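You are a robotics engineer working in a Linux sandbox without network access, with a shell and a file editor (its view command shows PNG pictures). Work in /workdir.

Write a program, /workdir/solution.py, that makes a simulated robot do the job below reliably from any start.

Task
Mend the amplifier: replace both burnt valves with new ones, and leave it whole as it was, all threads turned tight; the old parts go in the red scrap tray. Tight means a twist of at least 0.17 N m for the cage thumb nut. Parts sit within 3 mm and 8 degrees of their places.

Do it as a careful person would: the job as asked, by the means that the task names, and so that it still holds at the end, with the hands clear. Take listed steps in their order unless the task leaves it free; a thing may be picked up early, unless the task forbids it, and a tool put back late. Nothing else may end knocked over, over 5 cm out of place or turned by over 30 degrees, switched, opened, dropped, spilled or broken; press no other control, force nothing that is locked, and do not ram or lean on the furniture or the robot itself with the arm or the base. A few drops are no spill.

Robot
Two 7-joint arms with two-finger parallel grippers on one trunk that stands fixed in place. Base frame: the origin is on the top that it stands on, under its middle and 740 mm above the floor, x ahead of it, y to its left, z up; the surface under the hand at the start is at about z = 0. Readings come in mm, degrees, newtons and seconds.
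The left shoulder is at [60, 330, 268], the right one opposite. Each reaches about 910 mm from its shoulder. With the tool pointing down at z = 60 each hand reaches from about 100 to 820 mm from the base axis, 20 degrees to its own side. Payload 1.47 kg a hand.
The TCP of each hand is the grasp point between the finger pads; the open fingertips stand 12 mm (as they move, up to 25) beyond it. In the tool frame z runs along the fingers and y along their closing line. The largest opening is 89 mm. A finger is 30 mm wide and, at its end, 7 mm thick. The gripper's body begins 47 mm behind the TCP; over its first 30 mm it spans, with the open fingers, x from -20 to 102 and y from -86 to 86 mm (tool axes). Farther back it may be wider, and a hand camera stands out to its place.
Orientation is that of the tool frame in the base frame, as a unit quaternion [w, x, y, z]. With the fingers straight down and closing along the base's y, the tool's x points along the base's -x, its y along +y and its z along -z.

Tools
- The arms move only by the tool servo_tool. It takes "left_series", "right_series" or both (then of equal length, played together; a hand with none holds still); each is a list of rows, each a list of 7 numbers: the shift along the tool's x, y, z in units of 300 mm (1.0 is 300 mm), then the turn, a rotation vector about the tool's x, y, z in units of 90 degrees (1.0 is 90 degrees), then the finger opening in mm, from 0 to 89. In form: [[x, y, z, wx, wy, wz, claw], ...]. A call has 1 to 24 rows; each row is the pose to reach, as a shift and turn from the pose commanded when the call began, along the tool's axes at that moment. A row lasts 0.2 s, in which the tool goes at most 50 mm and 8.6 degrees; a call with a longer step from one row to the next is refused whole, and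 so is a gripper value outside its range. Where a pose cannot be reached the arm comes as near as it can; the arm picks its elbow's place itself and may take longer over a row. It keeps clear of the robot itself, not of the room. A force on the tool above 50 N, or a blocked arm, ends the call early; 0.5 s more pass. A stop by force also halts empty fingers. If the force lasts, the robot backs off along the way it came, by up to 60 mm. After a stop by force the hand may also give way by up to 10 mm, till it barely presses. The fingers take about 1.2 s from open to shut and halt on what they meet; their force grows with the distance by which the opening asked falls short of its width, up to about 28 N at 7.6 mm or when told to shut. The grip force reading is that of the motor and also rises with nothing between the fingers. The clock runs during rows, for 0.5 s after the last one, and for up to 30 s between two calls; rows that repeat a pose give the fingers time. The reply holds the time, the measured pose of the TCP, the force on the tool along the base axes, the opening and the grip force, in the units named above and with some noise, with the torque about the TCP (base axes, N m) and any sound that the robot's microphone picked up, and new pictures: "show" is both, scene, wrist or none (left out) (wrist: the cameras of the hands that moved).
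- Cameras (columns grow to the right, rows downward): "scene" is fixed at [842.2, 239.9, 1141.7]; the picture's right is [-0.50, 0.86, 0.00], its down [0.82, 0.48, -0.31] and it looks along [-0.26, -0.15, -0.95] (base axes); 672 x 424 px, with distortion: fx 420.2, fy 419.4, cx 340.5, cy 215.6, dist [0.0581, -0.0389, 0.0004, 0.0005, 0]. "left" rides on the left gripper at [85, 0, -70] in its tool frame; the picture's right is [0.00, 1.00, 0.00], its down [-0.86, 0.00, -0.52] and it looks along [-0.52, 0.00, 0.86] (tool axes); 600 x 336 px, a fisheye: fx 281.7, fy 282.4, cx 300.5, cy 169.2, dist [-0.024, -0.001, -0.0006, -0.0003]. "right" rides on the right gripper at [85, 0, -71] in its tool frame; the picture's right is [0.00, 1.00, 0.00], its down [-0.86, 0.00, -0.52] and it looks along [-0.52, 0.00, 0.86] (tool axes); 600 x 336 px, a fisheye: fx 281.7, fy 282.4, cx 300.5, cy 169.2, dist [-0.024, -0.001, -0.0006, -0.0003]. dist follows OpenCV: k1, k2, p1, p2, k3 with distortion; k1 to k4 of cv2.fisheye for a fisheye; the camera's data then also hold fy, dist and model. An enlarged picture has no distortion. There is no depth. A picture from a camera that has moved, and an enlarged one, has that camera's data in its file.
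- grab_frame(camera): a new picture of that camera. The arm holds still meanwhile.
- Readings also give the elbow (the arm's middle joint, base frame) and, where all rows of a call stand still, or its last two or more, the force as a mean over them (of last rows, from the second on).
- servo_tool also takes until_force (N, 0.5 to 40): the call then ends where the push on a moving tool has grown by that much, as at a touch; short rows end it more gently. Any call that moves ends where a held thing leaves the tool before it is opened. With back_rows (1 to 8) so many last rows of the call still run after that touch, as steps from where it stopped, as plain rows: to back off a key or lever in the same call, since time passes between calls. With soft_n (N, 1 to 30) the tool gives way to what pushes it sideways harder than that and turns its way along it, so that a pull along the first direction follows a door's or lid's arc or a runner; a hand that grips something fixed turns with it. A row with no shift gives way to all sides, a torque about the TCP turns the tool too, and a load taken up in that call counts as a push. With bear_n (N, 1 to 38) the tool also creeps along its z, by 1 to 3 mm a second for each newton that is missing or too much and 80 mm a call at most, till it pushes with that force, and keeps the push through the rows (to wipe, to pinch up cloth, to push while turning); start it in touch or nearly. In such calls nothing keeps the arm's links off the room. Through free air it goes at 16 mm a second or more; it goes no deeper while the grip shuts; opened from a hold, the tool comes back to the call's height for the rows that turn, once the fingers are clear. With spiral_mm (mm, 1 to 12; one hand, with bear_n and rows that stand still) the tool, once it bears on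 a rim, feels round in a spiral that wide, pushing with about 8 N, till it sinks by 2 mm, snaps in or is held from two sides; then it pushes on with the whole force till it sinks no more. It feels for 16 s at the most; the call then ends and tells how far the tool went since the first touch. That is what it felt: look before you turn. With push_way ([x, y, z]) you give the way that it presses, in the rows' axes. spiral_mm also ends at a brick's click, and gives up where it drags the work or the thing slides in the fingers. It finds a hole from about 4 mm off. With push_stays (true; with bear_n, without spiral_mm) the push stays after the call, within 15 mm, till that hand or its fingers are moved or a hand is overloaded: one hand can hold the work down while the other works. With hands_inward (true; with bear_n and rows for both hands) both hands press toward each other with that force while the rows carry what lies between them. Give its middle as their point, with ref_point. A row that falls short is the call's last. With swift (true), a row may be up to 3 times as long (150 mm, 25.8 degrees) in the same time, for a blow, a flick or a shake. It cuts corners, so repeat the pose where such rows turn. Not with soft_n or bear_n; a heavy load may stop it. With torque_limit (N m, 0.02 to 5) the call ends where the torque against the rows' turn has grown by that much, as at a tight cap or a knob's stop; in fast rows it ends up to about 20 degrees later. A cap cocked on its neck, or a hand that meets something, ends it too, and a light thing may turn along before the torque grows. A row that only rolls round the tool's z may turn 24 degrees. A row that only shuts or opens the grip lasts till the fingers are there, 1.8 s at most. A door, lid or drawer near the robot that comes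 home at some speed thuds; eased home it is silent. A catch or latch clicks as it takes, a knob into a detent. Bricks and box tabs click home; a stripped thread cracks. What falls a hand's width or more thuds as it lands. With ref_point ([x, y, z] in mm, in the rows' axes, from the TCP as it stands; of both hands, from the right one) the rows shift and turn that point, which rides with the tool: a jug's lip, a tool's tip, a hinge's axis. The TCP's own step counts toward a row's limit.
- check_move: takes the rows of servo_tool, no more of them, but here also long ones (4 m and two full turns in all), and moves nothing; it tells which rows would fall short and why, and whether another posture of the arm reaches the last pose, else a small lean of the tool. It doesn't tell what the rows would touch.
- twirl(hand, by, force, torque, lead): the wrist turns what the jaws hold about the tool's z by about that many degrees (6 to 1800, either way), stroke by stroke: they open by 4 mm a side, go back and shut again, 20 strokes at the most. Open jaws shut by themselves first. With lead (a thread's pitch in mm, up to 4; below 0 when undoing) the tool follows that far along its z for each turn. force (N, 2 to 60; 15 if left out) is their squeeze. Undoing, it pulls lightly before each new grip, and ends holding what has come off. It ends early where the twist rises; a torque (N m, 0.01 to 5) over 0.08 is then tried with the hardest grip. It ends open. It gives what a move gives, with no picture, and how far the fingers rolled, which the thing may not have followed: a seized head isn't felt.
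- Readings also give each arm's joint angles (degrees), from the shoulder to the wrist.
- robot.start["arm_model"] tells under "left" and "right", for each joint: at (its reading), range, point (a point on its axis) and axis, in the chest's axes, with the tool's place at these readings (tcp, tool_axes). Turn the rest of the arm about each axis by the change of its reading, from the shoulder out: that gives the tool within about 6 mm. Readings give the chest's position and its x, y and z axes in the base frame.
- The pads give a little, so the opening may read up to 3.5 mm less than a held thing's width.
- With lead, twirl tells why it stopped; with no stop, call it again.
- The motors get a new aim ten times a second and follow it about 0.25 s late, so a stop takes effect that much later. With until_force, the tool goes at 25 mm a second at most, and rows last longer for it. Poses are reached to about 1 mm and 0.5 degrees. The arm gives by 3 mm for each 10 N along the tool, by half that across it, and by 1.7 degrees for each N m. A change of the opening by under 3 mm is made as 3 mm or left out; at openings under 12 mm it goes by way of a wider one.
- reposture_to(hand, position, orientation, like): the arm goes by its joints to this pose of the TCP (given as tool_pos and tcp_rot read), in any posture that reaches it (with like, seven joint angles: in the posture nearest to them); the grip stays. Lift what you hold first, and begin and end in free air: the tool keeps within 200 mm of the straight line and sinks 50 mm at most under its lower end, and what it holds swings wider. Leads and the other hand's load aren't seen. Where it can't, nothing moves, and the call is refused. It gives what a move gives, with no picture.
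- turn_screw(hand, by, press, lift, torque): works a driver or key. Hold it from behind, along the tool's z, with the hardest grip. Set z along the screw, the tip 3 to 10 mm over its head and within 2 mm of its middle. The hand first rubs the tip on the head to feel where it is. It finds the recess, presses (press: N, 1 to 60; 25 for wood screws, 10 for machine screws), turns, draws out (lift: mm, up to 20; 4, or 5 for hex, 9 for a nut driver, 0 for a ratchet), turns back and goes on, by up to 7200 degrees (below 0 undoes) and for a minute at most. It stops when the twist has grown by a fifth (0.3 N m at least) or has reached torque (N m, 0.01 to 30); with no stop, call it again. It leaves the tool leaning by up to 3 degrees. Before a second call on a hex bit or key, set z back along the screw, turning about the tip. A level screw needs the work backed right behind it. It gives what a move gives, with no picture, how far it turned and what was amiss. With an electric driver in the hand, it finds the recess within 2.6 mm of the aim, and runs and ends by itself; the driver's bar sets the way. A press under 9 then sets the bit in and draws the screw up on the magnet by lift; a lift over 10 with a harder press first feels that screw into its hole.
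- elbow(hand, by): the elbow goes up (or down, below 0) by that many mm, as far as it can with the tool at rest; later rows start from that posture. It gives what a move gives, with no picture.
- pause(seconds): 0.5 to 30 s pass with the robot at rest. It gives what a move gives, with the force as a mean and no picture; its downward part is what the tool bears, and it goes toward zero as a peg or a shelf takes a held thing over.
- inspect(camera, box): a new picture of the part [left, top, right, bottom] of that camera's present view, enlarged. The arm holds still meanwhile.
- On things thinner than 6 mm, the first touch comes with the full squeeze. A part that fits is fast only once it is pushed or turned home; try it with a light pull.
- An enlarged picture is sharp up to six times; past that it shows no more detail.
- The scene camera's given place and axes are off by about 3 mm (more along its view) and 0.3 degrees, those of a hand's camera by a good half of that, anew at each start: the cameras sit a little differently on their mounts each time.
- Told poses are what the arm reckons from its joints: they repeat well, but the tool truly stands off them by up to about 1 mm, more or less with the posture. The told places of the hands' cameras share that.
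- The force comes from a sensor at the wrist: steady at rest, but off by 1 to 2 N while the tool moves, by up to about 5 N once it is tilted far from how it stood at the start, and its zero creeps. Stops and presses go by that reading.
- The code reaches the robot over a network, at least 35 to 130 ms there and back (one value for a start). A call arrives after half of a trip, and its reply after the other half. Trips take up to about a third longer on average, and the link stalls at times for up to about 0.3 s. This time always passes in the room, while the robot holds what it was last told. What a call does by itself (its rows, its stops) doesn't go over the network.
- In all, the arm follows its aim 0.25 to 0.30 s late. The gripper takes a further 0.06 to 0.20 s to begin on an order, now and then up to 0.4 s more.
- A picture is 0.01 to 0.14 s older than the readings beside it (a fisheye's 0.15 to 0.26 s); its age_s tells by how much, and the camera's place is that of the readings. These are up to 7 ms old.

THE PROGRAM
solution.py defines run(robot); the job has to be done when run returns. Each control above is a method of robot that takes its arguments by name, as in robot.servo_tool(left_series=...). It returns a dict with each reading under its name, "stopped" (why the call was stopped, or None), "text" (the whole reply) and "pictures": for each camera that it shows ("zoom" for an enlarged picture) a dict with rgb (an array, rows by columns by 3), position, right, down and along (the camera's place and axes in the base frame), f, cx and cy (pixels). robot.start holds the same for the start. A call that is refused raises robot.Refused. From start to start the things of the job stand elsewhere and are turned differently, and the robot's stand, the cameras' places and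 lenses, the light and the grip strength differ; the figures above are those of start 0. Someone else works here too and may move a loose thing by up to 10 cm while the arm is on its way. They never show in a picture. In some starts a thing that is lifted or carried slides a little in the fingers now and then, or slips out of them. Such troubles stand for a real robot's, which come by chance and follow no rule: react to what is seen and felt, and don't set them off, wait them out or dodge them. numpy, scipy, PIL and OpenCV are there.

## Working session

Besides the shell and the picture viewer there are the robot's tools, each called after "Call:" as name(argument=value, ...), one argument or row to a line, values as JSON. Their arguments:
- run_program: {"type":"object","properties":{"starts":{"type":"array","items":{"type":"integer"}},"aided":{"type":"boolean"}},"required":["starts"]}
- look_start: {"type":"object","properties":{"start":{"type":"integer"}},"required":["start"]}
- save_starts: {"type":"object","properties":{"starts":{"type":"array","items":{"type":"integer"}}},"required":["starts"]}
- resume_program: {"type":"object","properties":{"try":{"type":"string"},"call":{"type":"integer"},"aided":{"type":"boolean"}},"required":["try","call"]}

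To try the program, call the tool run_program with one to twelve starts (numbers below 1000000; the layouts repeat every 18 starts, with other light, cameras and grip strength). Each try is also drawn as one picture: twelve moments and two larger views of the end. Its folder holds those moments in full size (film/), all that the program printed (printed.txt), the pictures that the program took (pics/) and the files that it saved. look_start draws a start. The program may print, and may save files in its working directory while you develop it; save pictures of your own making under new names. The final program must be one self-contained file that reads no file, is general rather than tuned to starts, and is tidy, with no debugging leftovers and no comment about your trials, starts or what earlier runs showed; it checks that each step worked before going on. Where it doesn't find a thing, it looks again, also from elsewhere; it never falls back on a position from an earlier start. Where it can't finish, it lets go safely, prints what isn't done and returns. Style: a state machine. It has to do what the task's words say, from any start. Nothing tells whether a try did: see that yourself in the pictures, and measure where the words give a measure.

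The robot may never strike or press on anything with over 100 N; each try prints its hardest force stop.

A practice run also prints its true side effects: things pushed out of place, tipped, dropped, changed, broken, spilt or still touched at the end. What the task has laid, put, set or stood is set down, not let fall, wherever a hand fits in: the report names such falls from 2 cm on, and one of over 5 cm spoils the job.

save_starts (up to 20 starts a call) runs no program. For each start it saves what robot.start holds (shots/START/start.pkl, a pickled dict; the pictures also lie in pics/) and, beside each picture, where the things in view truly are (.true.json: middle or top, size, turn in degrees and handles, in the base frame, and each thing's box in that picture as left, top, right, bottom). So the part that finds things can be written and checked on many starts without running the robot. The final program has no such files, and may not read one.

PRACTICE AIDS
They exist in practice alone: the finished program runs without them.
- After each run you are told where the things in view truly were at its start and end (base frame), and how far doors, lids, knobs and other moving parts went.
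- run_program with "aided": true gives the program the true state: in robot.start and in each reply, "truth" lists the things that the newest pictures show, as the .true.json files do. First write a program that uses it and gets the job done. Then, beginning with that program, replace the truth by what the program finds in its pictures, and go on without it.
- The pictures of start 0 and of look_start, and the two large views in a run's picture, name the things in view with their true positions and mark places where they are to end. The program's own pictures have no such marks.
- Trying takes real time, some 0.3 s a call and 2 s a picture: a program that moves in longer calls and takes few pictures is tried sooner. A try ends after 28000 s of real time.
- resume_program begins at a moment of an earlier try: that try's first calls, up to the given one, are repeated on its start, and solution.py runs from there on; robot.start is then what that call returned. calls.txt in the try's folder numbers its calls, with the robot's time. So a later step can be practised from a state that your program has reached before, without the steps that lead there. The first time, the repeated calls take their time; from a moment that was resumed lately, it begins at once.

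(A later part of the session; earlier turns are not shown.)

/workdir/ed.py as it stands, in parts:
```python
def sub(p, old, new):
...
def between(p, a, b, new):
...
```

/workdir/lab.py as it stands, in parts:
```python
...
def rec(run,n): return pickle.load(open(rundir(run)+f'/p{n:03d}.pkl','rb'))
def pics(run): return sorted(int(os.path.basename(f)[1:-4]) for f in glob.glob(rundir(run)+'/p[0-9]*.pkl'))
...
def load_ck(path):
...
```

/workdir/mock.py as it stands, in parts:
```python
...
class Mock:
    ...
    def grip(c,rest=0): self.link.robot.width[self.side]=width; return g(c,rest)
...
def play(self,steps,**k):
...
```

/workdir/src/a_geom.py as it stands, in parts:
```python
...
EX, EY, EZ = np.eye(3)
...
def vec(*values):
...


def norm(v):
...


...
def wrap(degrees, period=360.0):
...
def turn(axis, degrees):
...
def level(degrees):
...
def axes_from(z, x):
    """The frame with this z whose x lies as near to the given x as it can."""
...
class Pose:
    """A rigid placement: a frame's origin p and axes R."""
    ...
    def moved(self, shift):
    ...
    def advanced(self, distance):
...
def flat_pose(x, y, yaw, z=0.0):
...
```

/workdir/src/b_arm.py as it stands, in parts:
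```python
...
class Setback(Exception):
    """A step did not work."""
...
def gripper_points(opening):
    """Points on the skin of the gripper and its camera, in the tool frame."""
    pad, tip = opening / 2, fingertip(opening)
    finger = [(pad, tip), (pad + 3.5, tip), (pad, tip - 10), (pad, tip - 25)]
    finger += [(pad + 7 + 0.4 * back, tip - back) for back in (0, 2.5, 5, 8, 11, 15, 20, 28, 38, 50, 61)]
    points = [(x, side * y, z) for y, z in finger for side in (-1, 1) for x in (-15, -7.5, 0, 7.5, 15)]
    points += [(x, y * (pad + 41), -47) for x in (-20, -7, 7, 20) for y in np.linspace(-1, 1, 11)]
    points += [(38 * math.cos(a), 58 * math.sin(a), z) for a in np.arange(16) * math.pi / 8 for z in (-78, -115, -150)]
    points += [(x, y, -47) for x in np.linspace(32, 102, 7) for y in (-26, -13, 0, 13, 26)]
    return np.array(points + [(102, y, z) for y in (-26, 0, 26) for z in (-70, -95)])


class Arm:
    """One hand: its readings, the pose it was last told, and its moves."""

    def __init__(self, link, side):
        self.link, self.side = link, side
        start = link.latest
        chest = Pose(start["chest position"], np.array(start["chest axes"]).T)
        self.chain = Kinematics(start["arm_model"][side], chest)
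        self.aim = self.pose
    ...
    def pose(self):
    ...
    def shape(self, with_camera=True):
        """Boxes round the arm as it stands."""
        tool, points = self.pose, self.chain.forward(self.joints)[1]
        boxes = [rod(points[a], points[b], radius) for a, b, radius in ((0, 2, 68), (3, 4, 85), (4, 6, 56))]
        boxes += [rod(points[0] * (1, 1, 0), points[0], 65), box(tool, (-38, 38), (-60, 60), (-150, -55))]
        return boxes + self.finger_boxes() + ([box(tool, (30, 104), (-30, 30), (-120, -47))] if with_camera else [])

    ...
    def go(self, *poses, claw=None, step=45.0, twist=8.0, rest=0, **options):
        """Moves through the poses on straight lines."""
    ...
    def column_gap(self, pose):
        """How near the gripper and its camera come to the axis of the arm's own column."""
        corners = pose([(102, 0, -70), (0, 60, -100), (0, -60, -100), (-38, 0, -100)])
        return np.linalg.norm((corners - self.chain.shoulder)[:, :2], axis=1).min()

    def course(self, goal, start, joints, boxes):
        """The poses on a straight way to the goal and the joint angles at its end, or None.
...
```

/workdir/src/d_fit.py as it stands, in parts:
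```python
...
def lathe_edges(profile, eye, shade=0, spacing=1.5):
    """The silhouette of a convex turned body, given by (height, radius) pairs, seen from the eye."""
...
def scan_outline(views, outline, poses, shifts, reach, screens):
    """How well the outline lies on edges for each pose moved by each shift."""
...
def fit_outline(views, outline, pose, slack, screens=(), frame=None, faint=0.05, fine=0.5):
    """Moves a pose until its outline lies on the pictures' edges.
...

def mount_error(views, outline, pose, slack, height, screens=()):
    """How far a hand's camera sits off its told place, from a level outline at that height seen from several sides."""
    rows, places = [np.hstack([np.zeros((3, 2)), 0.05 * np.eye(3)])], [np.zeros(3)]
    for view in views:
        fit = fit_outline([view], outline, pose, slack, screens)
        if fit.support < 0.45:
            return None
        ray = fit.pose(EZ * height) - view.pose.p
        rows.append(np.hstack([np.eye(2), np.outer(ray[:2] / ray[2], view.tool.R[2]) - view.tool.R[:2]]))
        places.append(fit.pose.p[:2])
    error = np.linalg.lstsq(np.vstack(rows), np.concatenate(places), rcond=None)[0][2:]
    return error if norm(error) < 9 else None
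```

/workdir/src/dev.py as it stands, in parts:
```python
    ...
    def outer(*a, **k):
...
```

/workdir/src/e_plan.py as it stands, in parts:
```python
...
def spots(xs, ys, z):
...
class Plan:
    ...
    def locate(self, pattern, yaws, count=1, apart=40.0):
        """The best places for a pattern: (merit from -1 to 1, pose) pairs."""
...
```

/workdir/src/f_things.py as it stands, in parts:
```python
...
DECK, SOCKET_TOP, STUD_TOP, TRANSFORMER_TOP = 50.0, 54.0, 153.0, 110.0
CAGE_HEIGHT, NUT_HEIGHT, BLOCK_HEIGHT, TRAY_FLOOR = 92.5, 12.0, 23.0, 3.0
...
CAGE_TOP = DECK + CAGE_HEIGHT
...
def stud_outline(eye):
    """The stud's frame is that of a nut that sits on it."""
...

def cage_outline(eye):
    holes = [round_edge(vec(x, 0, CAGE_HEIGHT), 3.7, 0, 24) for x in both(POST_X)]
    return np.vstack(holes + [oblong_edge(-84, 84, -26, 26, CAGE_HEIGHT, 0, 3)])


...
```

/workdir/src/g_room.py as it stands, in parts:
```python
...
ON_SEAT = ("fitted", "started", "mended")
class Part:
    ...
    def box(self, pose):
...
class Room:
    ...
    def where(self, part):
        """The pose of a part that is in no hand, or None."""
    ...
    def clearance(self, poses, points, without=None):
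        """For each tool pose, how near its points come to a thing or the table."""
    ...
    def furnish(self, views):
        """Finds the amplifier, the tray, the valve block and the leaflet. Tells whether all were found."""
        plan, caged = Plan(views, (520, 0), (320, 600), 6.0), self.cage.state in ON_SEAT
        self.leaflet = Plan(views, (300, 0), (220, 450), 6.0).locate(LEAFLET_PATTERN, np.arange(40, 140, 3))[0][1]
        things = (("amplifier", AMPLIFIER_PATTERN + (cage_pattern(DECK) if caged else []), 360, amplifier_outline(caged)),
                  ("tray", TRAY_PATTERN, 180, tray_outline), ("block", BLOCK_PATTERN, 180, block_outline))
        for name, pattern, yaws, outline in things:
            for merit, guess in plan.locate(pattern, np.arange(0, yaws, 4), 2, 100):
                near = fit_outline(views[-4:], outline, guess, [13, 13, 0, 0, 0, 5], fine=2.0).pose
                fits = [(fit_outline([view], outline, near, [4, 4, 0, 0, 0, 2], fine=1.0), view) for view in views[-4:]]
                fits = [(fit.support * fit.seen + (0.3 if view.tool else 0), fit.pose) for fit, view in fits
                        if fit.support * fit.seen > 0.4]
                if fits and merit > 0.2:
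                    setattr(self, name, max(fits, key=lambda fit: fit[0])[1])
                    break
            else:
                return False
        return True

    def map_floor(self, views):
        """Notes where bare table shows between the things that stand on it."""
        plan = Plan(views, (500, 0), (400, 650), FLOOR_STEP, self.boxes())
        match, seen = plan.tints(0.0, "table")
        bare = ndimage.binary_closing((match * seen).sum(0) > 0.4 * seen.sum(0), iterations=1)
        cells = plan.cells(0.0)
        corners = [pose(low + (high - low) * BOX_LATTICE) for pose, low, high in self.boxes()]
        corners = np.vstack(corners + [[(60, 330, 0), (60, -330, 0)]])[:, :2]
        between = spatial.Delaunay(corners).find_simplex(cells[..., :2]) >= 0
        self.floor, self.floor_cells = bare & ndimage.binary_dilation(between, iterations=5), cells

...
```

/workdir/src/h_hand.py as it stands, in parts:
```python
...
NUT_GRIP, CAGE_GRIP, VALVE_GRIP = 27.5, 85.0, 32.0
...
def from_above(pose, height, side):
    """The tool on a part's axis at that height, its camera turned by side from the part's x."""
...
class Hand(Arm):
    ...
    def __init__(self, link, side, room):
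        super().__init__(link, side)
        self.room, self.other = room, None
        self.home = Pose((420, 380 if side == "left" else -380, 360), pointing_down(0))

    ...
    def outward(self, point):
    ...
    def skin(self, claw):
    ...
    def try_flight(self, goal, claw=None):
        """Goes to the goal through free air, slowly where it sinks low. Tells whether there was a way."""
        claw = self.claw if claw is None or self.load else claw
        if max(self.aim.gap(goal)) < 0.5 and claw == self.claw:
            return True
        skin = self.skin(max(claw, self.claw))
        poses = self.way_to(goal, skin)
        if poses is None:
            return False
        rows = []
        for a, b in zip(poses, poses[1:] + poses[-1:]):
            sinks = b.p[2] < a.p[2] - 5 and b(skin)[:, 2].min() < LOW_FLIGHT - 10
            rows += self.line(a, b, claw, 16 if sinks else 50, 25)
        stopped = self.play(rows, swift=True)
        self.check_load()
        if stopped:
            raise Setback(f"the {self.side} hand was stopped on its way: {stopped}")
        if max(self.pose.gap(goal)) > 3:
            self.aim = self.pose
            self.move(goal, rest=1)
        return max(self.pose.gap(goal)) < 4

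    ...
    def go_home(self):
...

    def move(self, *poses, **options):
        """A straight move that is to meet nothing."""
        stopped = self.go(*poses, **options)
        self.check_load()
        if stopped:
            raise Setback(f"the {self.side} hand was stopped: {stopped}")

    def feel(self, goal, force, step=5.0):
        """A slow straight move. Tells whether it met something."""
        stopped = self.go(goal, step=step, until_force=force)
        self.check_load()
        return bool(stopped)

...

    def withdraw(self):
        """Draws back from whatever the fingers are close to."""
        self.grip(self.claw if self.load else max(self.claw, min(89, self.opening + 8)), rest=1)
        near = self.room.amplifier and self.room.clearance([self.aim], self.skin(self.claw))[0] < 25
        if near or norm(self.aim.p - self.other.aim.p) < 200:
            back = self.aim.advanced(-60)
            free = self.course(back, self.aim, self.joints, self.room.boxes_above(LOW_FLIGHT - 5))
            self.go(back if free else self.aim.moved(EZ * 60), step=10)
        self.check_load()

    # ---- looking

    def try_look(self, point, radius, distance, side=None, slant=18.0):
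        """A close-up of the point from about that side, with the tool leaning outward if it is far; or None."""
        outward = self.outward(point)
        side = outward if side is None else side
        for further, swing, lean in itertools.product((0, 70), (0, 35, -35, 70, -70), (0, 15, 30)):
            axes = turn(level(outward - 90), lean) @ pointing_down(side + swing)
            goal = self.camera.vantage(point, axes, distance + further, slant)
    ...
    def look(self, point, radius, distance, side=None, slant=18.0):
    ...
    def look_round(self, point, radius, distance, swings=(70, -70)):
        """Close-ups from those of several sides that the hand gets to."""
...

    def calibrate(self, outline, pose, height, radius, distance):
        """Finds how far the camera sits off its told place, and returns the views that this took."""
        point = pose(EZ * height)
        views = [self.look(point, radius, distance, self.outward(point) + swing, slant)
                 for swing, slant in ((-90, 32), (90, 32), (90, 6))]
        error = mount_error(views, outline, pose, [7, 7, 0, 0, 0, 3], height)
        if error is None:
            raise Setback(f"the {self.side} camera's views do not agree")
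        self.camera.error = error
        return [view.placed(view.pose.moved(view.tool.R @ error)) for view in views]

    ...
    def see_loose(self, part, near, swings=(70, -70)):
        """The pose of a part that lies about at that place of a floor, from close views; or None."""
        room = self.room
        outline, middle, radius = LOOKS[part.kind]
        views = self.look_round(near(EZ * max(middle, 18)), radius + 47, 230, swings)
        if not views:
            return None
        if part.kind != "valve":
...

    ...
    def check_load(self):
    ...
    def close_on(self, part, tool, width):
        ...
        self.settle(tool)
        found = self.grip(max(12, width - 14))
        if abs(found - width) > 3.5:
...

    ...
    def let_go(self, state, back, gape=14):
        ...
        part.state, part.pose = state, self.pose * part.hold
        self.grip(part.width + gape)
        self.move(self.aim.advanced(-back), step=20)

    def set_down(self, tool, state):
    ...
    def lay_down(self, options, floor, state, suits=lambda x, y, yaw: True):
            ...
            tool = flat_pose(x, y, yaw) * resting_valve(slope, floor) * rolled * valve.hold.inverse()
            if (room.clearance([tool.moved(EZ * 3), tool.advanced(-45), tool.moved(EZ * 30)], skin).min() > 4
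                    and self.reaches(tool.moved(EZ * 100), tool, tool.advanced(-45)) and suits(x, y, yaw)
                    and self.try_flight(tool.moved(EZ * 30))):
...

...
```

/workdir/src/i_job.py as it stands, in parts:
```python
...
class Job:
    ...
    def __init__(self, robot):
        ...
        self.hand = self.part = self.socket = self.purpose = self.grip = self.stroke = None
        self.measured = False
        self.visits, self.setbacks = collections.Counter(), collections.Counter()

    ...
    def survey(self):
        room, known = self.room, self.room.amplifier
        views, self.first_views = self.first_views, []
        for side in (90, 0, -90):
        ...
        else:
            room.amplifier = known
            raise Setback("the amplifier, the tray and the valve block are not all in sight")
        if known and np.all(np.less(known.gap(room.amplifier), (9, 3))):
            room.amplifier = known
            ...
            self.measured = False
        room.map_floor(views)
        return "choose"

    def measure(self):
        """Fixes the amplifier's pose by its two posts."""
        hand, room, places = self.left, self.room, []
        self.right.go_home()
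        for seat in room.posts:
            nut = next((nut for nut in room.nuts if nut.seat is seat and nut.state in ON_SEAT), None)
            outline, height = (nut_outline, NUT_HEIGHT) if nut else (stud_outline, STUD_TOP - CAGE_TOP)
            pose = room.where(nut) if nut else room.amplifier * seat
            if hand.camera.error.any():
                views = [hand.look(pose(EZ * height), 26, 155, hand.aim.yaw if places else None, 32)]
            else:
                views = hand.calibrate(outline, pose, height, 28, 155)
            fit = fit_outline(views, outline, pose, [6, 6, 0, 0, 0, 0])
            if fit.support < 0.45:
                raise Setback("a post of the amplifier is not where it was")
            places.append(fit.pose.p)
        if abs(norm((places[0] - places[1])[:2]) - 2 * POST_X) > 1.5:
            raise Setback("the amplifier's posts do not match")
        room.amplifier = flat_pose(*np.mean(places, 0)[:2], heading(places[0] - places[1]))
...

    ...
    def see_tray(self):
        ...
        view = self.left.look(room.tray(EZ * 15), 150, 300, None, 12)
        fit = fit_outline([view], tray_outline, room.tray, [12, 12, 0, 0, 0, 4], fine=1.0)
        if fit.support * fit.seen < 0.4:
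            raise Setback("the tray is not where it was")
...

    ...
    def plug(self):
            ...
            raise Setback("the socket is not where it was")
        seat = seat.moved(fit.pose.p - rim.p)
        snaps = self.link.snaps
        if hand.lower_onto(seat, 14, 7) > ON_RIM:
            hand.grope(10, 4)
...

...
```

View /workdir/v/a.png

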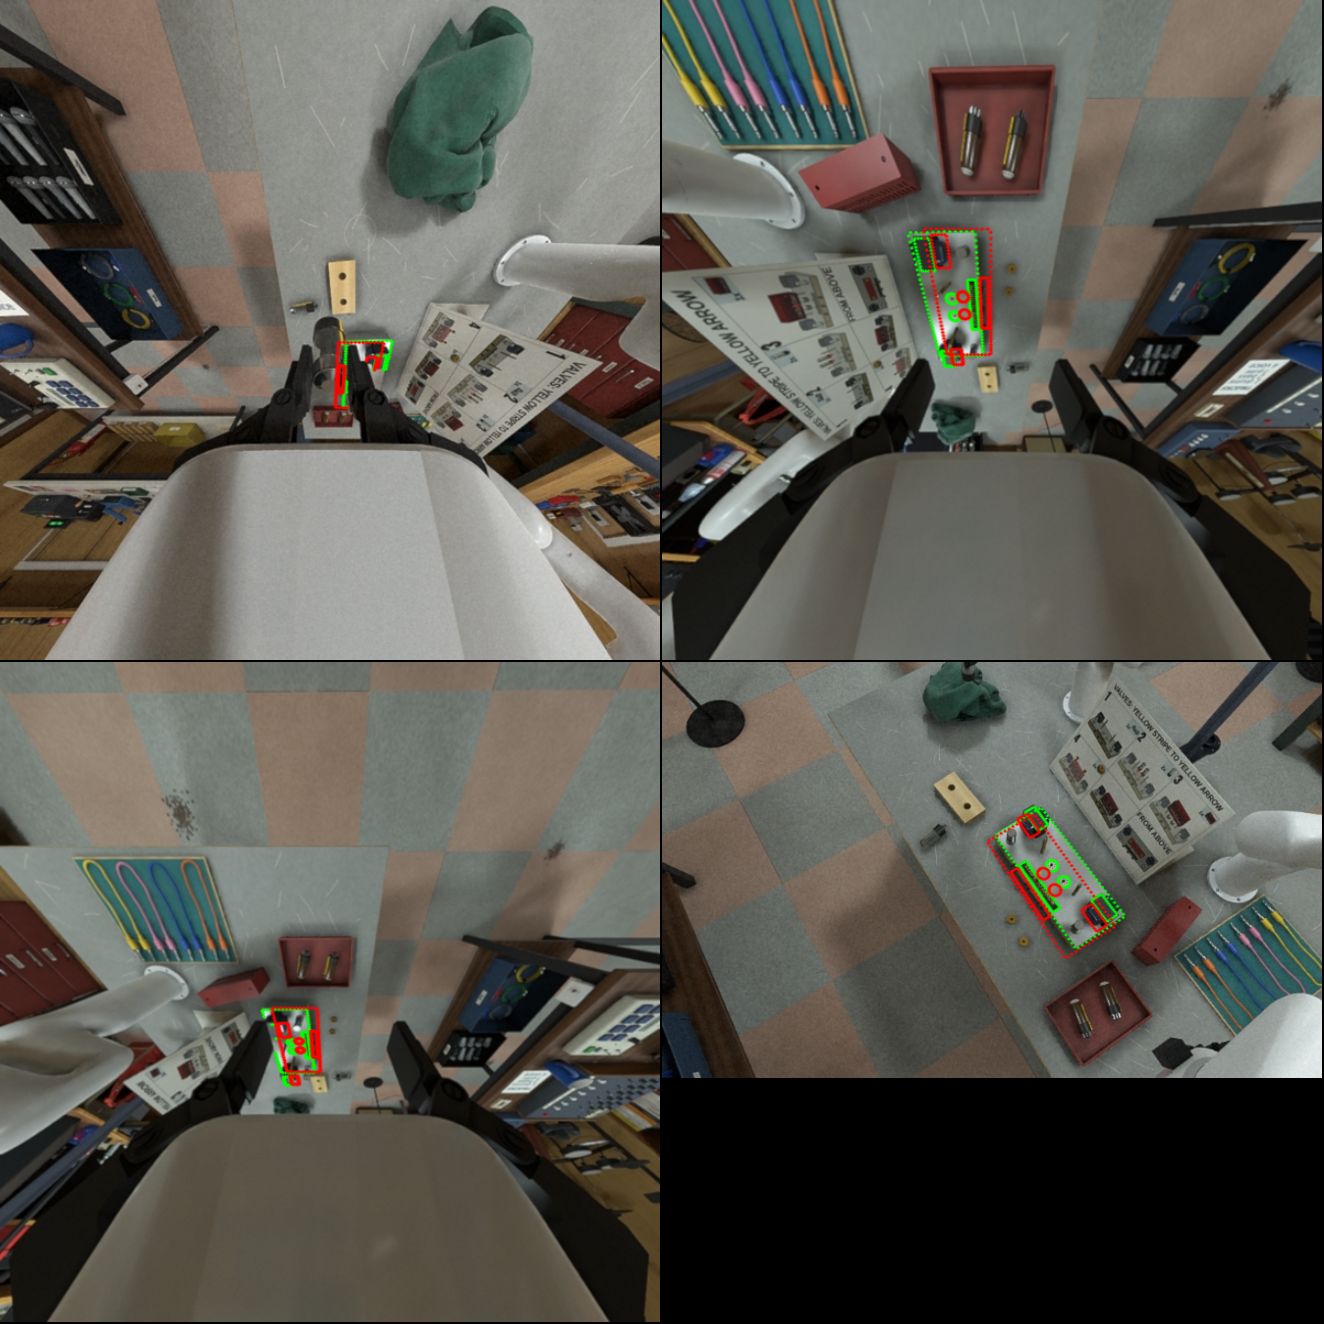

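```bash
cd /workdir; cat > p1.py <<'E'
from ed import *
between('b_arm.py','    points += [(38 * math.cos(a)','class Arm:','''    points += [(38 * math.cos(a), (58 if z > -160 else 40) * math.sin(a), z) for a in np.arange(12) * math.pi / 6
               for z in (-78, -96, -114, -132, -150, -175, -200, -230, -260, -290)]
    connector = [(-58, y, z) for y in (-22, 0, 22) for z in (-78, -93, -108, -123)]
    camera = [(x, y, -47) for x in np.linspace(32, 102, 7) for y in (-26, -13, 0, 13, 26)]
    camera += [(113, y, z) for y in (-20, 0, 20) for z in (-70, -100)]
    return np.array(points + connector + camera)


''')
sub('b_arm.py','box(tool, (-38, 38), (-60, 60), (-150, -55))]','box(tool, (-54, 38), (-60, 60), (-150, -55))]')
sub('b_arm.py','(-38, 0, -100)])','(-54, 0, -100)])')
between('d_fit.py','def mount_error(','    error = np.linalg.lstsq','''def seek_outline(views, outline, pose, reach, twist, grain):
    """Where, within that reach and twist of a level pose, the outline lies best on edges, to about the grain."""
    poses = [pose * flat_pose(0, 0, yaw) for yaw in np.arange(-twist, twist + 1, 2)]
    shifts = np.array(spots(*[np.arange(-reach, reach + grain / 2, grain)] * 2, 0))
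    merits = scan_outline(views, outline, poses, shifts, grain, ())
    k, j = np.unravel_index(merits.argmax(), merits.shape)
    return poses[k].moved(shifts[j])


def mount_error(views, outline, pose, height):
    """How far a hand's camera sits off its told place, from a level outline at that height seen from several sides."""
    rows, places = [np.hstack([np.zeros((3, 2)), 0.05 * np.eye(3)])], [np.zeros(3)]
    for view in views:
        fit = fit_outline([view], outline, seek_outline([view], outline, pose, 12, 0, 1.0), [3, 3, 5, 0, 0, 3])
        if fit.support < 0.45:
            return None
        ray = fit.pose(EZ * height) - view.pose.p
        rows.append(np.hstack([np.eye(2), np.outer(ray[:2] / ray[2], view.tool.R[2]) - view.tool.R[:2]]))
        places.append((view.pose.p + ray * (pose.p[2] + height - view.pose.p[2]) / ray[2])[:2])
''')
sub('d_fit.py','return error if norm(error) < 9 else None','return error if norm(error) < 12 else None')
sub('f_things.py','def cage_outline(eye):','''def post_outline(eye):
    """The stud with the pillar under it, which shows while the cage is off."""
    pillar = lathe_edges([(-70, 4.6), (-4, 4.6)], eye, 0, 3.0)
    return np.vstack([stud_outline(eye), pillar[np.abs(pillar[:, 5]) > 0.5]])


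def cage_outline(eye):''')
between('g_room.py','        for name, pattern, yaws, outline in things:','    def map_floor','''        for name, pattern, yaws, outline in things:
            found = []
            for merit, guess in plan.locate(pattern, np.arange(0, yaws, 4), 2, 100):
                near = seek_outline(views[-4:], outline, guess, 42, 6, 3.0)
                fits = [fit_outline([view], outline, near, [5, 5, 0, 0, 0, 2], fine=1.0) for view in views[-4:]]
                shares = [fit.support * fit.seen for fit in fits]
                if merit > 0.2 and max(shares) > 0.4:
                    middle = np.median([fit.pose.p for fit, share in zip(fits, shares) if share > 0.4], 0)
                    found.append((merit + sum(shares) / 2, Pose(middle, fits[np.argmax(shares)].pose.R)))
            if not found:
                return False
            setattr(self, name, max(found, key=lambda place: place[0])[1])
        return True

''')
E
python3 p1.py; cat ed.py; cat > t36.py <<'E'
from lab import *
from multiprocessing import Pool
import re
def one(path):
    run=path.split('/')[1]; n0=int(os.path.basename(path)[3:6])
    job,_=load_ck(run+'/'+os.path.basename(path)); room=job.room
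    ns=[n for n in pics(run) if n>n0][:4]
    if len(ns)<4 or rec(run,ns[3])['camera']!='scene': return None
    views=list(job.first_views)
    for n in ns:
        d=rec(run,n); v=view(run,n); v.grey={'left':job.left.camera,'right':job.right.camera,'scene':job.scene}[d['camera']].grey
        if v.tool: v.pose=v.pose.moved(v.tool.R@d['error'][d['camera']])
        views.append(v)
    t=time.time(); ok=room.furnish(views); t=time.time()-t
    last=load_ck(run+'/'+os.path.basename(sorted(glob.glob(f'runs/{run}/ck_*'))[-1]))[0].room
    if not ok or not last.amplifier: return f'{run} {n0} {ok}'
    g=lambda a,b,per: f'{norm(a.p-b.p):.1f}/{wrap(a.yaw-b.yaw,per):.1f}'
    return f'{run} {n0} {t:.1f}s amp {g(room.amplifier,last.amplifier,360)} tray {g(room.tray,last.tray,180)} block {g(room.block,last.block,180)}'
if __name__=='__main__':
    for r in Pool(8).map(one,sorted(glob.glob('runs/0[12]*/ck_*_survey.pkl'))):
        if r: print(r)
E
nproc; export OMP_NUM_THREADS=1; python3 t36.py 2>&1 | tail -60
```

```text
def sub(p, old, new):
    p='/workdir/src/'+p if not p.startswith('/') else p
    s=open(p).read(); assert s.count(old)==1,(p,old,s.count(old)); open(p,'w').write(s.replace(old,new))
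def between(p, a, b, new):
    p='/workdir/src/'+p if not p.startswith('/') else p
    s=open(p).read(); assert s.count(a)==1,(p,a,s.count(a)); i=s.index(a); j=s.index(b,i); open(p,'w').write(s[:i]+new+s[j:])
2
013_start3 0 8.8s amp 0.2/0.1 tray 3.1/0.2 block 1.8/0.3
015_start71 0 8.7s amp 4.0/0.5 tray 4.3/-0.1 block 0.5/0.2
015_start71 52 8.4s amp 3.9/0.5 tray 4.0/-0.1 block 1.2/0.2
016_start67 0 9.2s amp 3.2/-0.0 tray 1.1/0.0 block 2.9/0.1
016_start67 78 8.5s amp 1.6/-0.0 tray 2.7/0.1 block 3.2/-0.1
016_start70 0 9.3s amp 2.9/-0.0 tray 3.8/0.3 block 5.0/-0.1
017_start0 0 9.2s amp 4.1/0.2 tray 9.8/0.4 block 3.0/-0.1
017_start53 0 8.8s amp 5.0/0.6 tray 7.3/0.5 block 5.4/-0.1
018_start85 0 9.3s amp 2.4/0.1 tray 4.7/0.1 block 1.1/0.1
018_start85 207 7.6s amp 2.0/-0.1 tray 3.7/0.4 block 1.4/0.4
018_start85 238 8.3s amp 2.9/-0.1 tray 5.9/0.3 block 2.2/-0.3
018_start85 273 7.4s amp 2.6/0.0 tray 3.9/0.5 block 2.1/-0.0
019_start85 214 8.0s amp 1.6/0.3 tray 4.6/-0.3 block 2.3/-0.5
019_start85 297 7.3s amp 2.3/0.3 tray 3.8/0.2 block 2.7/0.0
019_start85 618 8.1s amp 2.6/0.3 tray 4.4/0.0 block 2.8/0.0
022_start60 0 9.1s amp 0.9/0.4 tray 7.4/-0.8 block 2.8/0.4
022_start89 0 9.0s amp 2.9/-0.4 tray 7.3/-0.1 block 1.5/0.2
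022_start89 179 7.4s amp 1.2/-0.4 tray 7.8/-0.2 block 2.0/0.1
025_start106 0 9.0s amp 0.6/-0.1 tray 6.9/-0.3 block 3.4/-0.2
025_start106 129 7.9s amp 0.3/0.2 tray 6.7/-0.3 block 3.9/0.4
025_start106 149 8.0s amp 0.3/0.0 tray 6.7/-0.3 block 3.2/-0.0
025_start106 169 7.8s amp 0.5/0.2 tray 6.7/-0.3 block 3.0/-0.1
025_start106 189 7.7s amp 0.3/0.2 tray 6.7/-0.3 block 3.1/0.3
025_start106 209 7.5s amp 0.2/0.1 tray 6.5/-0.2 block 3.2/-0.1
025_start90 0 9.0s amp 2.5/0.4 tray 12.6/-0.4 block 3.8/-0.1
025_start90 217 7.7s amp 1.5/0.3 tray 10.3/-0.4 block 4.5/0.0
025_start90 244 7.8s amp 1.5/0.3 tray 10.3/-0.4 block 4.4/-0.2
025_start90 274 7.4s amp 1.3/0.1 tray 10.6/-0.3 block 4.1/0.1
025_start90 299 7.5s amp 0.8/-0.0 tray 9.7/-0.4 block 4.5/-0.2
025_start90 328 7.4s amp 1.1/-0.0 tray 9.5/-0.4 block 4.7/0.0
025_start92 0 9.1s amp 8.4/-0.5 tray 4.6/-0.2 block 5.9/0.0
025_start92 241 False
025_start92 261 6.4s amp 349.4/-30.3 tray 1.9/-1.7 block 3.3/0.0
025_start92 280 5.7s amp 3.6/0.0 tray 3.1/-0.1 block 3.6/-0.0
025_start92 304 6.5s amp 3.8/0.1 tray 3.3/-0.3 block 3.4/0.0
025_start92 327 5.3s amp 3.2/-0.1 tray 3.2/-0.3 block 3.3/-0.1
025_start92 350 6.0s amp 3.2/-0.1 tray 3.3/-0.1 block 3.2/0.0
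025_start98 0 5.4s amp 17.8/-1.6 tray 5.0/0.7 block 2.1/-0.1
025_start98 42 6.3s amp 19.1/-1.6 tray 5.4/0.5 block 3.0/-0.0
025_start98 170 4.9s amp 0.2/0.0 tray 7.8/0.6 block 2.3/0.2
025_start98 189 5.8s amp 0.4/-0.0 tray 7.7/-0.4 block 2.4/0.0
025_start98 207 4.9s amp 0.4/0.0 tray 9.0/-0.0 block 2.2/0.3
025_start98 232 5.9s amp 1.1/0.0 tray 7.6/0.4 block 2.7/-0.0
025_start98 314 4.8s amp 1.2/0.0 tray 5.3/-0.1 block 2.5/-0.0
```

```bash
cd /workdir; cat > p2.py <<'E'
from ed import *
sub('g_room.py','''            found = []
            for merit, guess in plan.locate(pattern, np.arange(0, yaws, 4), 2, 100):
''','''            found, known = [], getattr(self, name)
            for merit, guess in plan.locate(pattern, np.arange(0, yaws, 4), 2, 100) + [(0.6, known)] * bool(known):
''')
# hand
sub('h_hand.py','''        stopped = self.play(rows, swift=True)
        self.check_load()
        if stopped:
            raise Setback(f"the {self.side} hand was stopped on its way: {stopped}")
''','''        self.check_free(self.play(rows, swift=True))
''')
between('h_hand.py','    def move(self','    def feel(','''    def check_free(self, stopped):
        """Makes sure that a move has met nothing."""
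        self.check_load()
        if not stopped and norm(self.force) > 15:
            self.go(self.pose)
            stopped = "it presses on something"
        if stopped:
            raise Setback(f"the {self.side} hand was stopped: {stopped}")

    def move(self, *poses, **options):
        """A straight move that is to meet nothing."""
        self.check_free(self.go(*poses, **options))

''')
between('h_hand.py','    def withdraw(self','    # ---- looking','''    def draw_back(self, distance):
        """Backs off along the tool's axis, or straight up where that way is barred."""
        back = self.aim.advanced(-distance)
        if not self.course(back, self.aim, self.joints, []) or self.feel(back, 20 if self.load else 6, 10):
            self.feel(self.aim.moved(EZ * distance), 20, 10)

    def withdraw(self):
        """Draws back from whatever the fingers are close to."""
        self.grip(self.claw if self.load else max(self.claw, min(89, self.opening + 8)), rest=1)
        near = self.room.amplifier and self.room.clearance([self.aim], self.skin(self.claw))[0] < 25
        if near or norm(self.aim.p - self.other.aim.p) < 200:
            self.draw_back(60)
        self.check_load()

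''')
between('h_hand.py','    def calibrate(','        if error is None','''    def calibrate(self, outline, pose, height, radius, distance):
        """Finds how far the camera sits off its told place, and returns the views that this took."""
        point, side = pose(EZ * height), self.outward(pose.p) + (0, 40, -40)[self.calibrations % 3]
        self.calibrations += 1
        views = [self.look(point, radius, distance, side + swing, slant) for swing, slant in ((-90, 32), (90, 32), (90, 6))]
        error = mount_error(views, outline, pose, height)
''')
sub('h_hand.py','self.room, self.other = room, None','self.room, self.other, self.calibrations = room, None, 0')
sub('h_hand.py','self.grip(max(12, width - 14))','self.grip(max(12, width - 14) if width > 20 else 0)')
sub('h_hand.py','''        self.grip(part.width + gape)
        self.move(self.aim.advanced(-back), step=20)
''','''        self.grip(part.width + gape)
        self.draw_back(back)
''')
sub('h_hand.py','''            if (room.clearance([tool.moved(EZ * 3), tool.advanced(-45), tool.moved(EZ * 30)], skin).min() > 4
''','''            way = [tool.moved(EZ * 3), tool.moved(EZ * 30), *(tool.advanced(-back) for back in (15, 30, 45))]
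            if (room.clearance(way, skin).min() > 4 and room.clearance(way, skin[skin[:, 2] < -60]).min() > 12
''')
# job
between('i_job.py','''        if known and np.all(np.less''','''        room.map_floor''','''        self.measured = False
''')
sub('i_job.py','''        room, known = self.room, self.room.amplifier
        views''','''        room = self.room
        views''')
sub('i_job.py','''            room.amplifier = known
''','')
between('i_job.py','        hand, room, places = self.left, self.room, []','        if abs(norm((places','''        hand, room, places = self.left, self.room, []
        self.right.go_home()
        for seat in room.posts:
            nut = next((nut for nut in room.nuts if nut.seat is seat and nut.state in ON_SEAT), None)
            outline = nut_outline if nut else stud_outline if room.cage.state in ON_SEAT else post_outline
            pose, height = (room.where(nut), NUT_HEIGHT) if nut else (room.amplifier * seat, STUD_TOP - CAGE_TOP)
            if hand.camera.error.any():
                swings = ((45, -45), (100, 10), (-10, -100))[self.setbacks["measure"] % 3]
                views = hand.look_round(pose(EZ * height), 32, 170, swings)
            else:
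                views = hand.calibrate(outline, pose, height, 32, 155)
            fit = fit_outline(views, outline, seek_outline(views, outline, pose, 16, 0, 0.8), [2, 2, 0, 0, 0, 0])
            if fit.support < 0.45:
                raise Setback("a post of the amplifier is not where it was")
            places.append(fit.pose.p)
''')
sub('i_job.py','''        fit = fit_outline([view], tray_outline, room.tray, [12, 12, 0, 0, 0, 4], fine=1.0)
''','''        near = seek_outline([view], tray_outline, room.tray, 24, 4, 2.0)
        fit = fit_outline([view], tray_outline, near, [4, 4, 0, 0, 0, 2], fine=1.0)
''')
sub('i_job.py','''        seat = seat.moved(fit.pose.p - rim.p)
''','''        seat = seat.moved(fit.pose.p - rim.p)
        self.measured &= norm(fit.pose.p - rim.p) < 2
''')
E
python3 p2.py; export OMP_NUM_THREADS=1; cat > t37.py <<'E'
from lab import *
import re
for tr in sorted(glob.glob('runs/0[12]*/trace.txt')):
    run=tr.split('/')[1]; L=open(tr).read().split('\n'); last=[]; seen=0
    for i,l in enumerate(L):
        if l.startswith('#') and ' inspe ' in l: last.append(int(l[1:].split()[0]))
        if 'fit mount_error' in l: first=l
        if l.strip().startswith('mount_error') and seen<2:
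            seen+=1
            m=re.search(r'mount_error (\w+) .*-> \[(.*?)\] yaw (\S+)',first); ol=globals()[m[1]]; p=vec(*map(float,m[2].split(',')))
            vs=[view(run,n) for n in last[-3:]]
            t=time.time(); e=mount_error(vs,ol,flat_pose(p[0]+3,p[1]-4,float(m[3]),p[2]),NUT_HEIGHT if 'nut' in m[1] else BLOCK_HEIGHT)
            print(run,m[1],l.strip()[11:],e if e is None else e.round(2),round(time.time()-t,1))
r='025_start92'
for n,p in ((300,(544.2,148.7)),(302,(573.6,15.7)),(323,(544.2,148.7)),(346,(544.2,148.7))):
    v=view(r,n); d=rec(r,n); v.pose=v.pose.moved(v.tool.R@d['error']['left'])
    for dx,dy in ((0,0),(8,-7),(-9,5)):
        S=flat_pose(p[0]+dx,p[1]+dy,102.7,CAGE_TOP)
        f=fit_outline([v],post_outline,seek_outline([v],post_outline,S,16,0,.8),[2,2,0,0,0,0]); print(n,round(f.support,2),f.pose.p.round(1),end=' ')
    print()
E
python3 t37.py; sed -i "s#glob.glob('runs/0\[12\]\*/ck_\*_survey.pkl')#glob.glob(sys.argv[1]+'/ck_*_survey.pkl')#; s/Pool(8)/Pool(2)/" t36.py; python3 t36.py runs/025_start92
```

```text
013_start3 nut_outline  [-1.63  0.61  2.71] [-1.54  0.62  2.65] 1.7
013_start3 block_outline  [-1.47 -2.01  0.98] [-1.19 -2.    1.19] 0.2
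015_start71 block_outline  [ 0.82  0.61 -0.72] [ 1.1   0.53 -2.21] 0.2
016_start67 block_outline  [-0.4   0.3   0.85] [-0.14  0.31  1.03] 0.2
016_start70 block_outline  [-3.53 -2.96  1.17] [-3.19 -2.83  1.75] 0.2
018_start85 nut_outline  [-0.73  0.57  2.2 ] [-0.83  0.53  2.17] 1.6
018_start85 block_outline  [0.24 0.17 0.72] [0.41 0.19 0.84] 0.2
022_start60 nut_outline  [-0.56  1.81 -2.47] [-0.74  1.76 -2.11] 1.5
022_start60 block_outline  [-1.49  1.93  2.15] [-0.91  1.92  2.32] 0.2
022_start89 nut_outline  [-1.03 -0.21 -2.67] [-1.26 -0.26 -2.22] 1.5
022_start89 block_outline  [ 1.7  -0.09 -2.16] [ 1.75 -0.04 -2.16] 0.2
025_start106 nut_outline  [-0.97 -0.19 -0.59] [-1.05 -0.19 -0.42] 1.5
025_start106 block_outline  None [-1.87 -0.59  5.1 ] 0.2
025_start90 nut_outline  [-2.19 -0.48  2.71] [-2.33 -0.56  2.72] 1.5
025_start90 block_outline  [-1.62  0.51  1.9 ] [-0.71  0.29  2.31] 0.2
025_start92 nut_outline  [ 1.88  0.48 -4.62] [ 1.47  0.48 -3.79] 1.5
025_start92 block_outline  [ 1.64 -0.6  -1.26] [ 1.15 -0.66 -0.86] 0.2
025_start98 nut_outline  [ 1.94 -0.1   0.9 ] [ 1.81 -0.13  0.96] 1.5
025_start98 block_outline  [ 1.17  0.9  -1.48] [ 0.6   0.79 -1.62] 0.2
300 1.0 [543.2 147.9 142.5] 300 1.0 [543.2 147.9 142.5] 300 1.0 [543.2 148.  142.5] 
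302 0.99 [573.6  15.7 142.5] 302 0.99 [573.6  15.7 142.5] 302 0.99 [573.6  15.7 142.5] 
323 1.0 [542.9 147.2 142.5] 323 1.0 [542.9 147.2 142.5] 323 1.0 [542.9 147.2 142.5] 
346 1.0 [543.3 148.  142.5] 346 1.0 [543.3 148.  142.5] 346 1.0 [543.3 148.  142.5] 
025_start92 0 2.2s amp 8.4/-0.5 tray 4.6/-0.2 block 5.9/0.0
025_start92 241 2.3s amp 6.5/0.5 tray 6.1/-1.8 block 3.6/-0.0
025_start92 261 2.3s amp 6.2/0.5 tray 1.8/-1.7 block 3.3/0.0
025_start92 280 2.5s amp 3.3/-0.0 tray 3.1/-0.1 block 3.6/-0.0
025_start92 304 2.5s amp 3.9/0.1 tray 3.3/-0.3 block 3.4/0.0
025_start92 327 2.5s amp 3.2/-0.2 tray 3.2/-0.3 block 3.3/-0.1
025_start92 350 2.4s amp 3.6/-0.1 tray 3.3/-0.1 block 3.2/0.0
```

```bash
cd /workdir; cat > t38.py <<'E'
from lab import *
job,_=load_ck('025_start98/ck_010_measure'); L,R=job.left,job.right
for p,az,rise,tw in (((500,-130,270),80,.84,15),((500,-60,290),90,1,0),((500,-40,300),90,1.0,0),((480,-40,280),90,1.2,0),((500,-100,280),90,1.0,0)):
    N=Pose(p,axes_from(level(az)+rise*EZ,EZ)@turn(EZ,tw))
    left=from_above(N,NUT_GRIP,180)
    c=L.course(L.home,L.aim,L.joints,[]); c=L.course(left,L.home,c[1],[]); print(p,'L',c and c[1].round())
    for s in (1,-1):
        right=N*Pose((6.5+25.6,0,6),axes_from(-EX,s*EY))
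        c=R.course(R.home,R.aim,R.joints,[]); c=R.course(right,R.home,c[1],[]); print('   R',s,c and c[1].round())
E
python3 t38.py; cat mock.py | head -120
```

```text
(500, -130, 270) L [ 17.  16.  17. 101.  53.  54.  99.]
   R 1 [ 15.   2. -12. 110.  43.  79.  -5.]
   R -1 [ 27.   2. -24. 110.  43.  80. 175.]
(500, -60, 290) L [ 12.   4.  16. 112.  50.  52.  91.]
   R 1 [ 21.  -5.  -7. 118.  49.  64.  -8.]
   R -1 [ 40.  -5. -26. 118.  48.  63. 173.]
(500, -40, 300) L [ 11.   1.  15. 112.  50.  55.  90.]
   R 1 [ 22.  -4.  -6. 116.  49.  63.  -5.]
   R -1 None
(480, -40, 280) L [ 11.  -1.  18. 116.  45.  53.  95.]
   R 1 [ 23.  -7.  -8. 124.  56.  61. -13.]
   R -1 [ 45.  -8. -28. 124.  54.  59. 168.]
(500, -100, 280) L [ 15.   8.  19. 109.  49.  48.  94.]
   R 1 [ 19.  -5. -11. 120.  48.  67. -12.]
   R -1 [ 39.  -6. -30. 120.  46.  65. 169.]
"""Kinematic dry run: no physics, fits succeed at their guess."""
import sys
import lab
from lab import *
G=vars(lab)
class Mock:
    def __init__(s,n):
        s.start,s.V,s.T=start(n); s.now=dict(s.start); s.t=0; s.width={'left':0,'right':0}; s.calls=0
        arms=arms_of(s.start); s.chain={h:a.chain for h,a in arms.items()}; s.aim={h:a.pose for h,a in arms.items()}; s.worst=[]
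    def servo_tool(s,**k):
        h='left' if 'left_series' in k else 'right'; base=s.aim[h]; j=np.array(s.now[h+'_joint angles']); last=np.zeros(7); s.calls+=1
        assert 1<=len(k[h+'_series'])<=24
        for r in k[h+'_series']:
            r=np.array(r); f=3 if k.get('swift') else 1
            d=norm(r[:3]-last[:3])*300; a=norm(rotvec(from_rotvec(last[3:6]*90).T@from_rotvec(r[3:6]*90)))
            pure=d<1e-3 and norm(r[3:5]-last[3:5])<1e-4
            assert d<=50*f and a<=(24 if pure and f==1 else 8.6*f),(d,a,k.keys()); last=r
            assert 0<=r[6]<=89
            p=base*Pose(r[:3]*300,from_rotvec(r[3:6]*90)); q=s.chain[h].solve(p,j,0.5)
            if q is None or abs(q[6])>178: s.worst.append((s.calls,h,p.p.round()))
            if q is not None: j=q
            s.t+=0.2
        s.aim[h]=p; x,y,z,w=Rotation.from_matrix(p.R).as_quat(); s.t+=.6
        if r[6]>s.width[h]: s.width[h]=0
        s.now.update({h+'_tool_pos':list(p.p),h+'_tcp_rot':[w,x,y,z],h+'_joint angles':list(j),h+'_opening':max(r[6],s.width[h]),'time_s':s.t})
        tight='torque_limit' in k and JOB.part.rise<0.9
        s.now[h+'_wrist_torque']=[0,0,.3*tight]
        return dict(s.now,stopped='torque' if tight else None,text='heard: snap' if 'until_force' not in k and JOB.part in JOB.room.new and p.p[2]<117 else '')
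    def elbow(s,hand,by):
        s.now[hand+'_joint angles']=list(s.chain[hand].solve(s.aim[hand],[10,-20,-10,110,0,90,0])); s.t+=2; return dict(s.now,text='')
    def inspect(s,camera,box): return dict(s.now,text='',pictures={'zoom':s.start['pictures'][camera]})
    def grab_frame(s,camera): return dict(s.now,text='',pictures={camera:s.start['pictures'][camera]})
real_fit=fit_outline
G['fit_outline']=lambda views,outline,pose,*a,**k: Fit(pose,0.8,1.0)
G['mount_error']=lambda *a: vec(.01,0,0)
G['stripe_turned']=lambda v,p,s: (p*flat_pose(0,0,-90 if abs(p.R[2,2])>.9 else np.random.uniform(-180,180)),.3)
_take=Hand.close_on
def take(self,part,tool,width):
    self.link.robot.width[self.side]=0; self._w=width; g=self.grip
    def grip(c,rest=0): self.link.robot.width[self.side]=width; return g(c,rest)
    self.grip=grip; _take(self,part,tool,width); del self.grip
Hand.close_on=take
_grip=Arm.play
def play(self,steps,**k):
    if steps and steps[-1][1]<11.5: self.link.robot.width[self.side]=24.8
    return _grip(self,steps,**k)
Hand.play=play
def feel(self,goal,force,step=5):
    who=sys._getframe(1).f_code.co_name
    up={'set_down':10,'roll_away':4,'lower_onto':4+(6 if self.load and self.load.kind=='nut' else 0)}.get(who,0)
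    self.go(goal.moved(EZ*up),step=5); return up>0
Hand.feel=feel
_furn=Room.furnish; _map=Room.map_floor
def furnish(self,views):
    T=JOB.link.robot.T; V=list(JOB.link.robot.V.values()); _furn(self,V)
    c=tr(T,'valve cage')[0]; self.amplifier=flat_pose(*c['centre'][:2],c['yaw']); return True
Room.furnish=furnish; Room.map_floor=lambda self,v:_map(self,list(JOB.link.robot.V.values()))
def search_block(self):
    self.left.go_home(); self.right.look(self.room.block.p,300,400,100); self.right.calibrate(block_outline,self.room.block,23,130,240)
    for v,t in zip(self.room.new,tr(self.link.robot.T,'new valve')):
        c=np.array(t['centre'],float)
        if t['tilt']==0: v.state,v.pose='standing',flat_pose(*c[:2],t['yaw'],54)
        else:
            v.state='loose'; slope=90-t['tilt'] if t['tilt']<80 else -2
            ps=[Pose(c,(flat_pose(0,0,t['yaw']+a)*resting_valve(slope,0)).R) for a in (FLIP*90,0,180,45,135,125)]
            v.pose=next((p for p in ps if distance_to(self.room.boxes(v),p(np.outer([-28,0,28],EZ))).min()>11),ps[0])
    return 'choose'
Job.search_block=search_block
def see_loose(self,part,near,swings):
    assert len(self.look_round(near(EZ*18),95,230,swings))==2; return part.pose
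Hand.see_loose=see_loose
Job.check_tray=lambda self:(self.see_tray(),'choose')[1]
Mock.Refused=type('Refused',(Exception,),{})
FLIP=1
if __name__=='__main__':
  for n in [int(a) for a in sys.argv[1:]]:
    t0=time.time(); np.random.seed(n); FLIP=1 if n<18 else -1; robot=Mock(n); JOB=job=Job(robot); state='survey'; seq=[]
    while state:
        t1=time.time()
        if state not in('choose','use_load'): seq.append(state)
        if state=='fetch_part': seq[-1]+=str(job.part.pose.p[:2].round().astype(int).tolist())
        state=job.step(state)
        if time.time()-t1>8: seq[-1]+=f'<{time.time()-t1:.0f}s>'
        if job.setbacks: print([(v.state,v.pose.p.round(),v.pose.R[:,2].round(2)) for v in job.room.new if v.pose], job.room.block.p, job.room.block.yaw); break
    print(n,'OK' if not job.setbacks else 'FAIL',f'sim {robot.t:.0f}s calls {robot.calls} cpu {time.time()-t0:.0f}s',' '.join(s for s in seq if '<' in s or '[' in s or s in('set_aside','roll_away')),seq[-1],robot.worst[:2],flush=True)
```

```bash
cd /workdir; cat > t38.py <<'E'
from lab import *
job,_=load_ck('025_start98/ck_010_measure'); L,R=job.left,job.right
for p,az,rise,tw,sw in [((500,-60,280),90,1.0,0,sw) for sw in (-45,-30,-20,20,30,45)]:
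    N=Pose(p,axes_from(level(az)+rise*EZ,EZ)@turn(EZ,tw)@turn(EX,sw))
    left=from_above(N,NUT_GRIP,180)
    c=L.course(L.home,L.aim,L.joints,[]); c=L.course(left,L.home,c[1],[]); print(sw,N.R[:,2].round(2),'L',c and c[1].round())
    for s in (1,-1):
        right=N*Pose((6.5+25.6,0,6),axes_from(-EX,s*EY))
        c=R.course(R.home,R.aim,R.joints,[]); c=R.course(right,R.home,c[1],[]); print('   R',s,c and c[1].round())
E
python3 t38.py
```

```text
-45 [0.71 0.5  0.5 ] L [ 16.  54.  10.  42.  45. 115. 103.]
   R 1 [ 16.  -3.  -3. 118.  50.  64.  35.]
   R -1 [  35.   -4.  -21.  118.   49.   63. -144.]
-30 [0.5  0.61 0.61] L [14. 31.  9. 75. 45. 92. 94.]
   R 1 [ 17.  -4.  -4. 118.  50.  64.  20.]
   R -1 [  37.   -4.  -23.  119.   49.   63. -159.]
-20 [0.34 0.66 0.66] L [14. 21. 11. 90. 46. 78. 92.]
   R 1 [ 18.  -4.  -5. 119.  50.  63.  11.]
   R -1 [  37.   -4.  -24.  119.   49.   62. -169.]
20 [-0.34  0.66  0.66] L [ 14.  -5.  25. 127.  61.  22.  87.]
   R 1 [ 23.  -5. -10. 119.  50.  63. -29.]
   R -1 [  4.  -4.   9. 119.  51.  64. 150.]
30 [-0.5   0.61  0.61] L None
   R 1 [ 25.  -5. -11. 120.  49.  63. -39.]
   R -1 [  5.  -5.   8. 120.  51.  64. 140.]
45 [-0.71  0.5   0.5 ] L None
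   R 1 [ 27.  -5. -13. 120.  49.  63. -54.]
   R -1 [  6.  -5.   7. 120.  51.  64. 125.]
```

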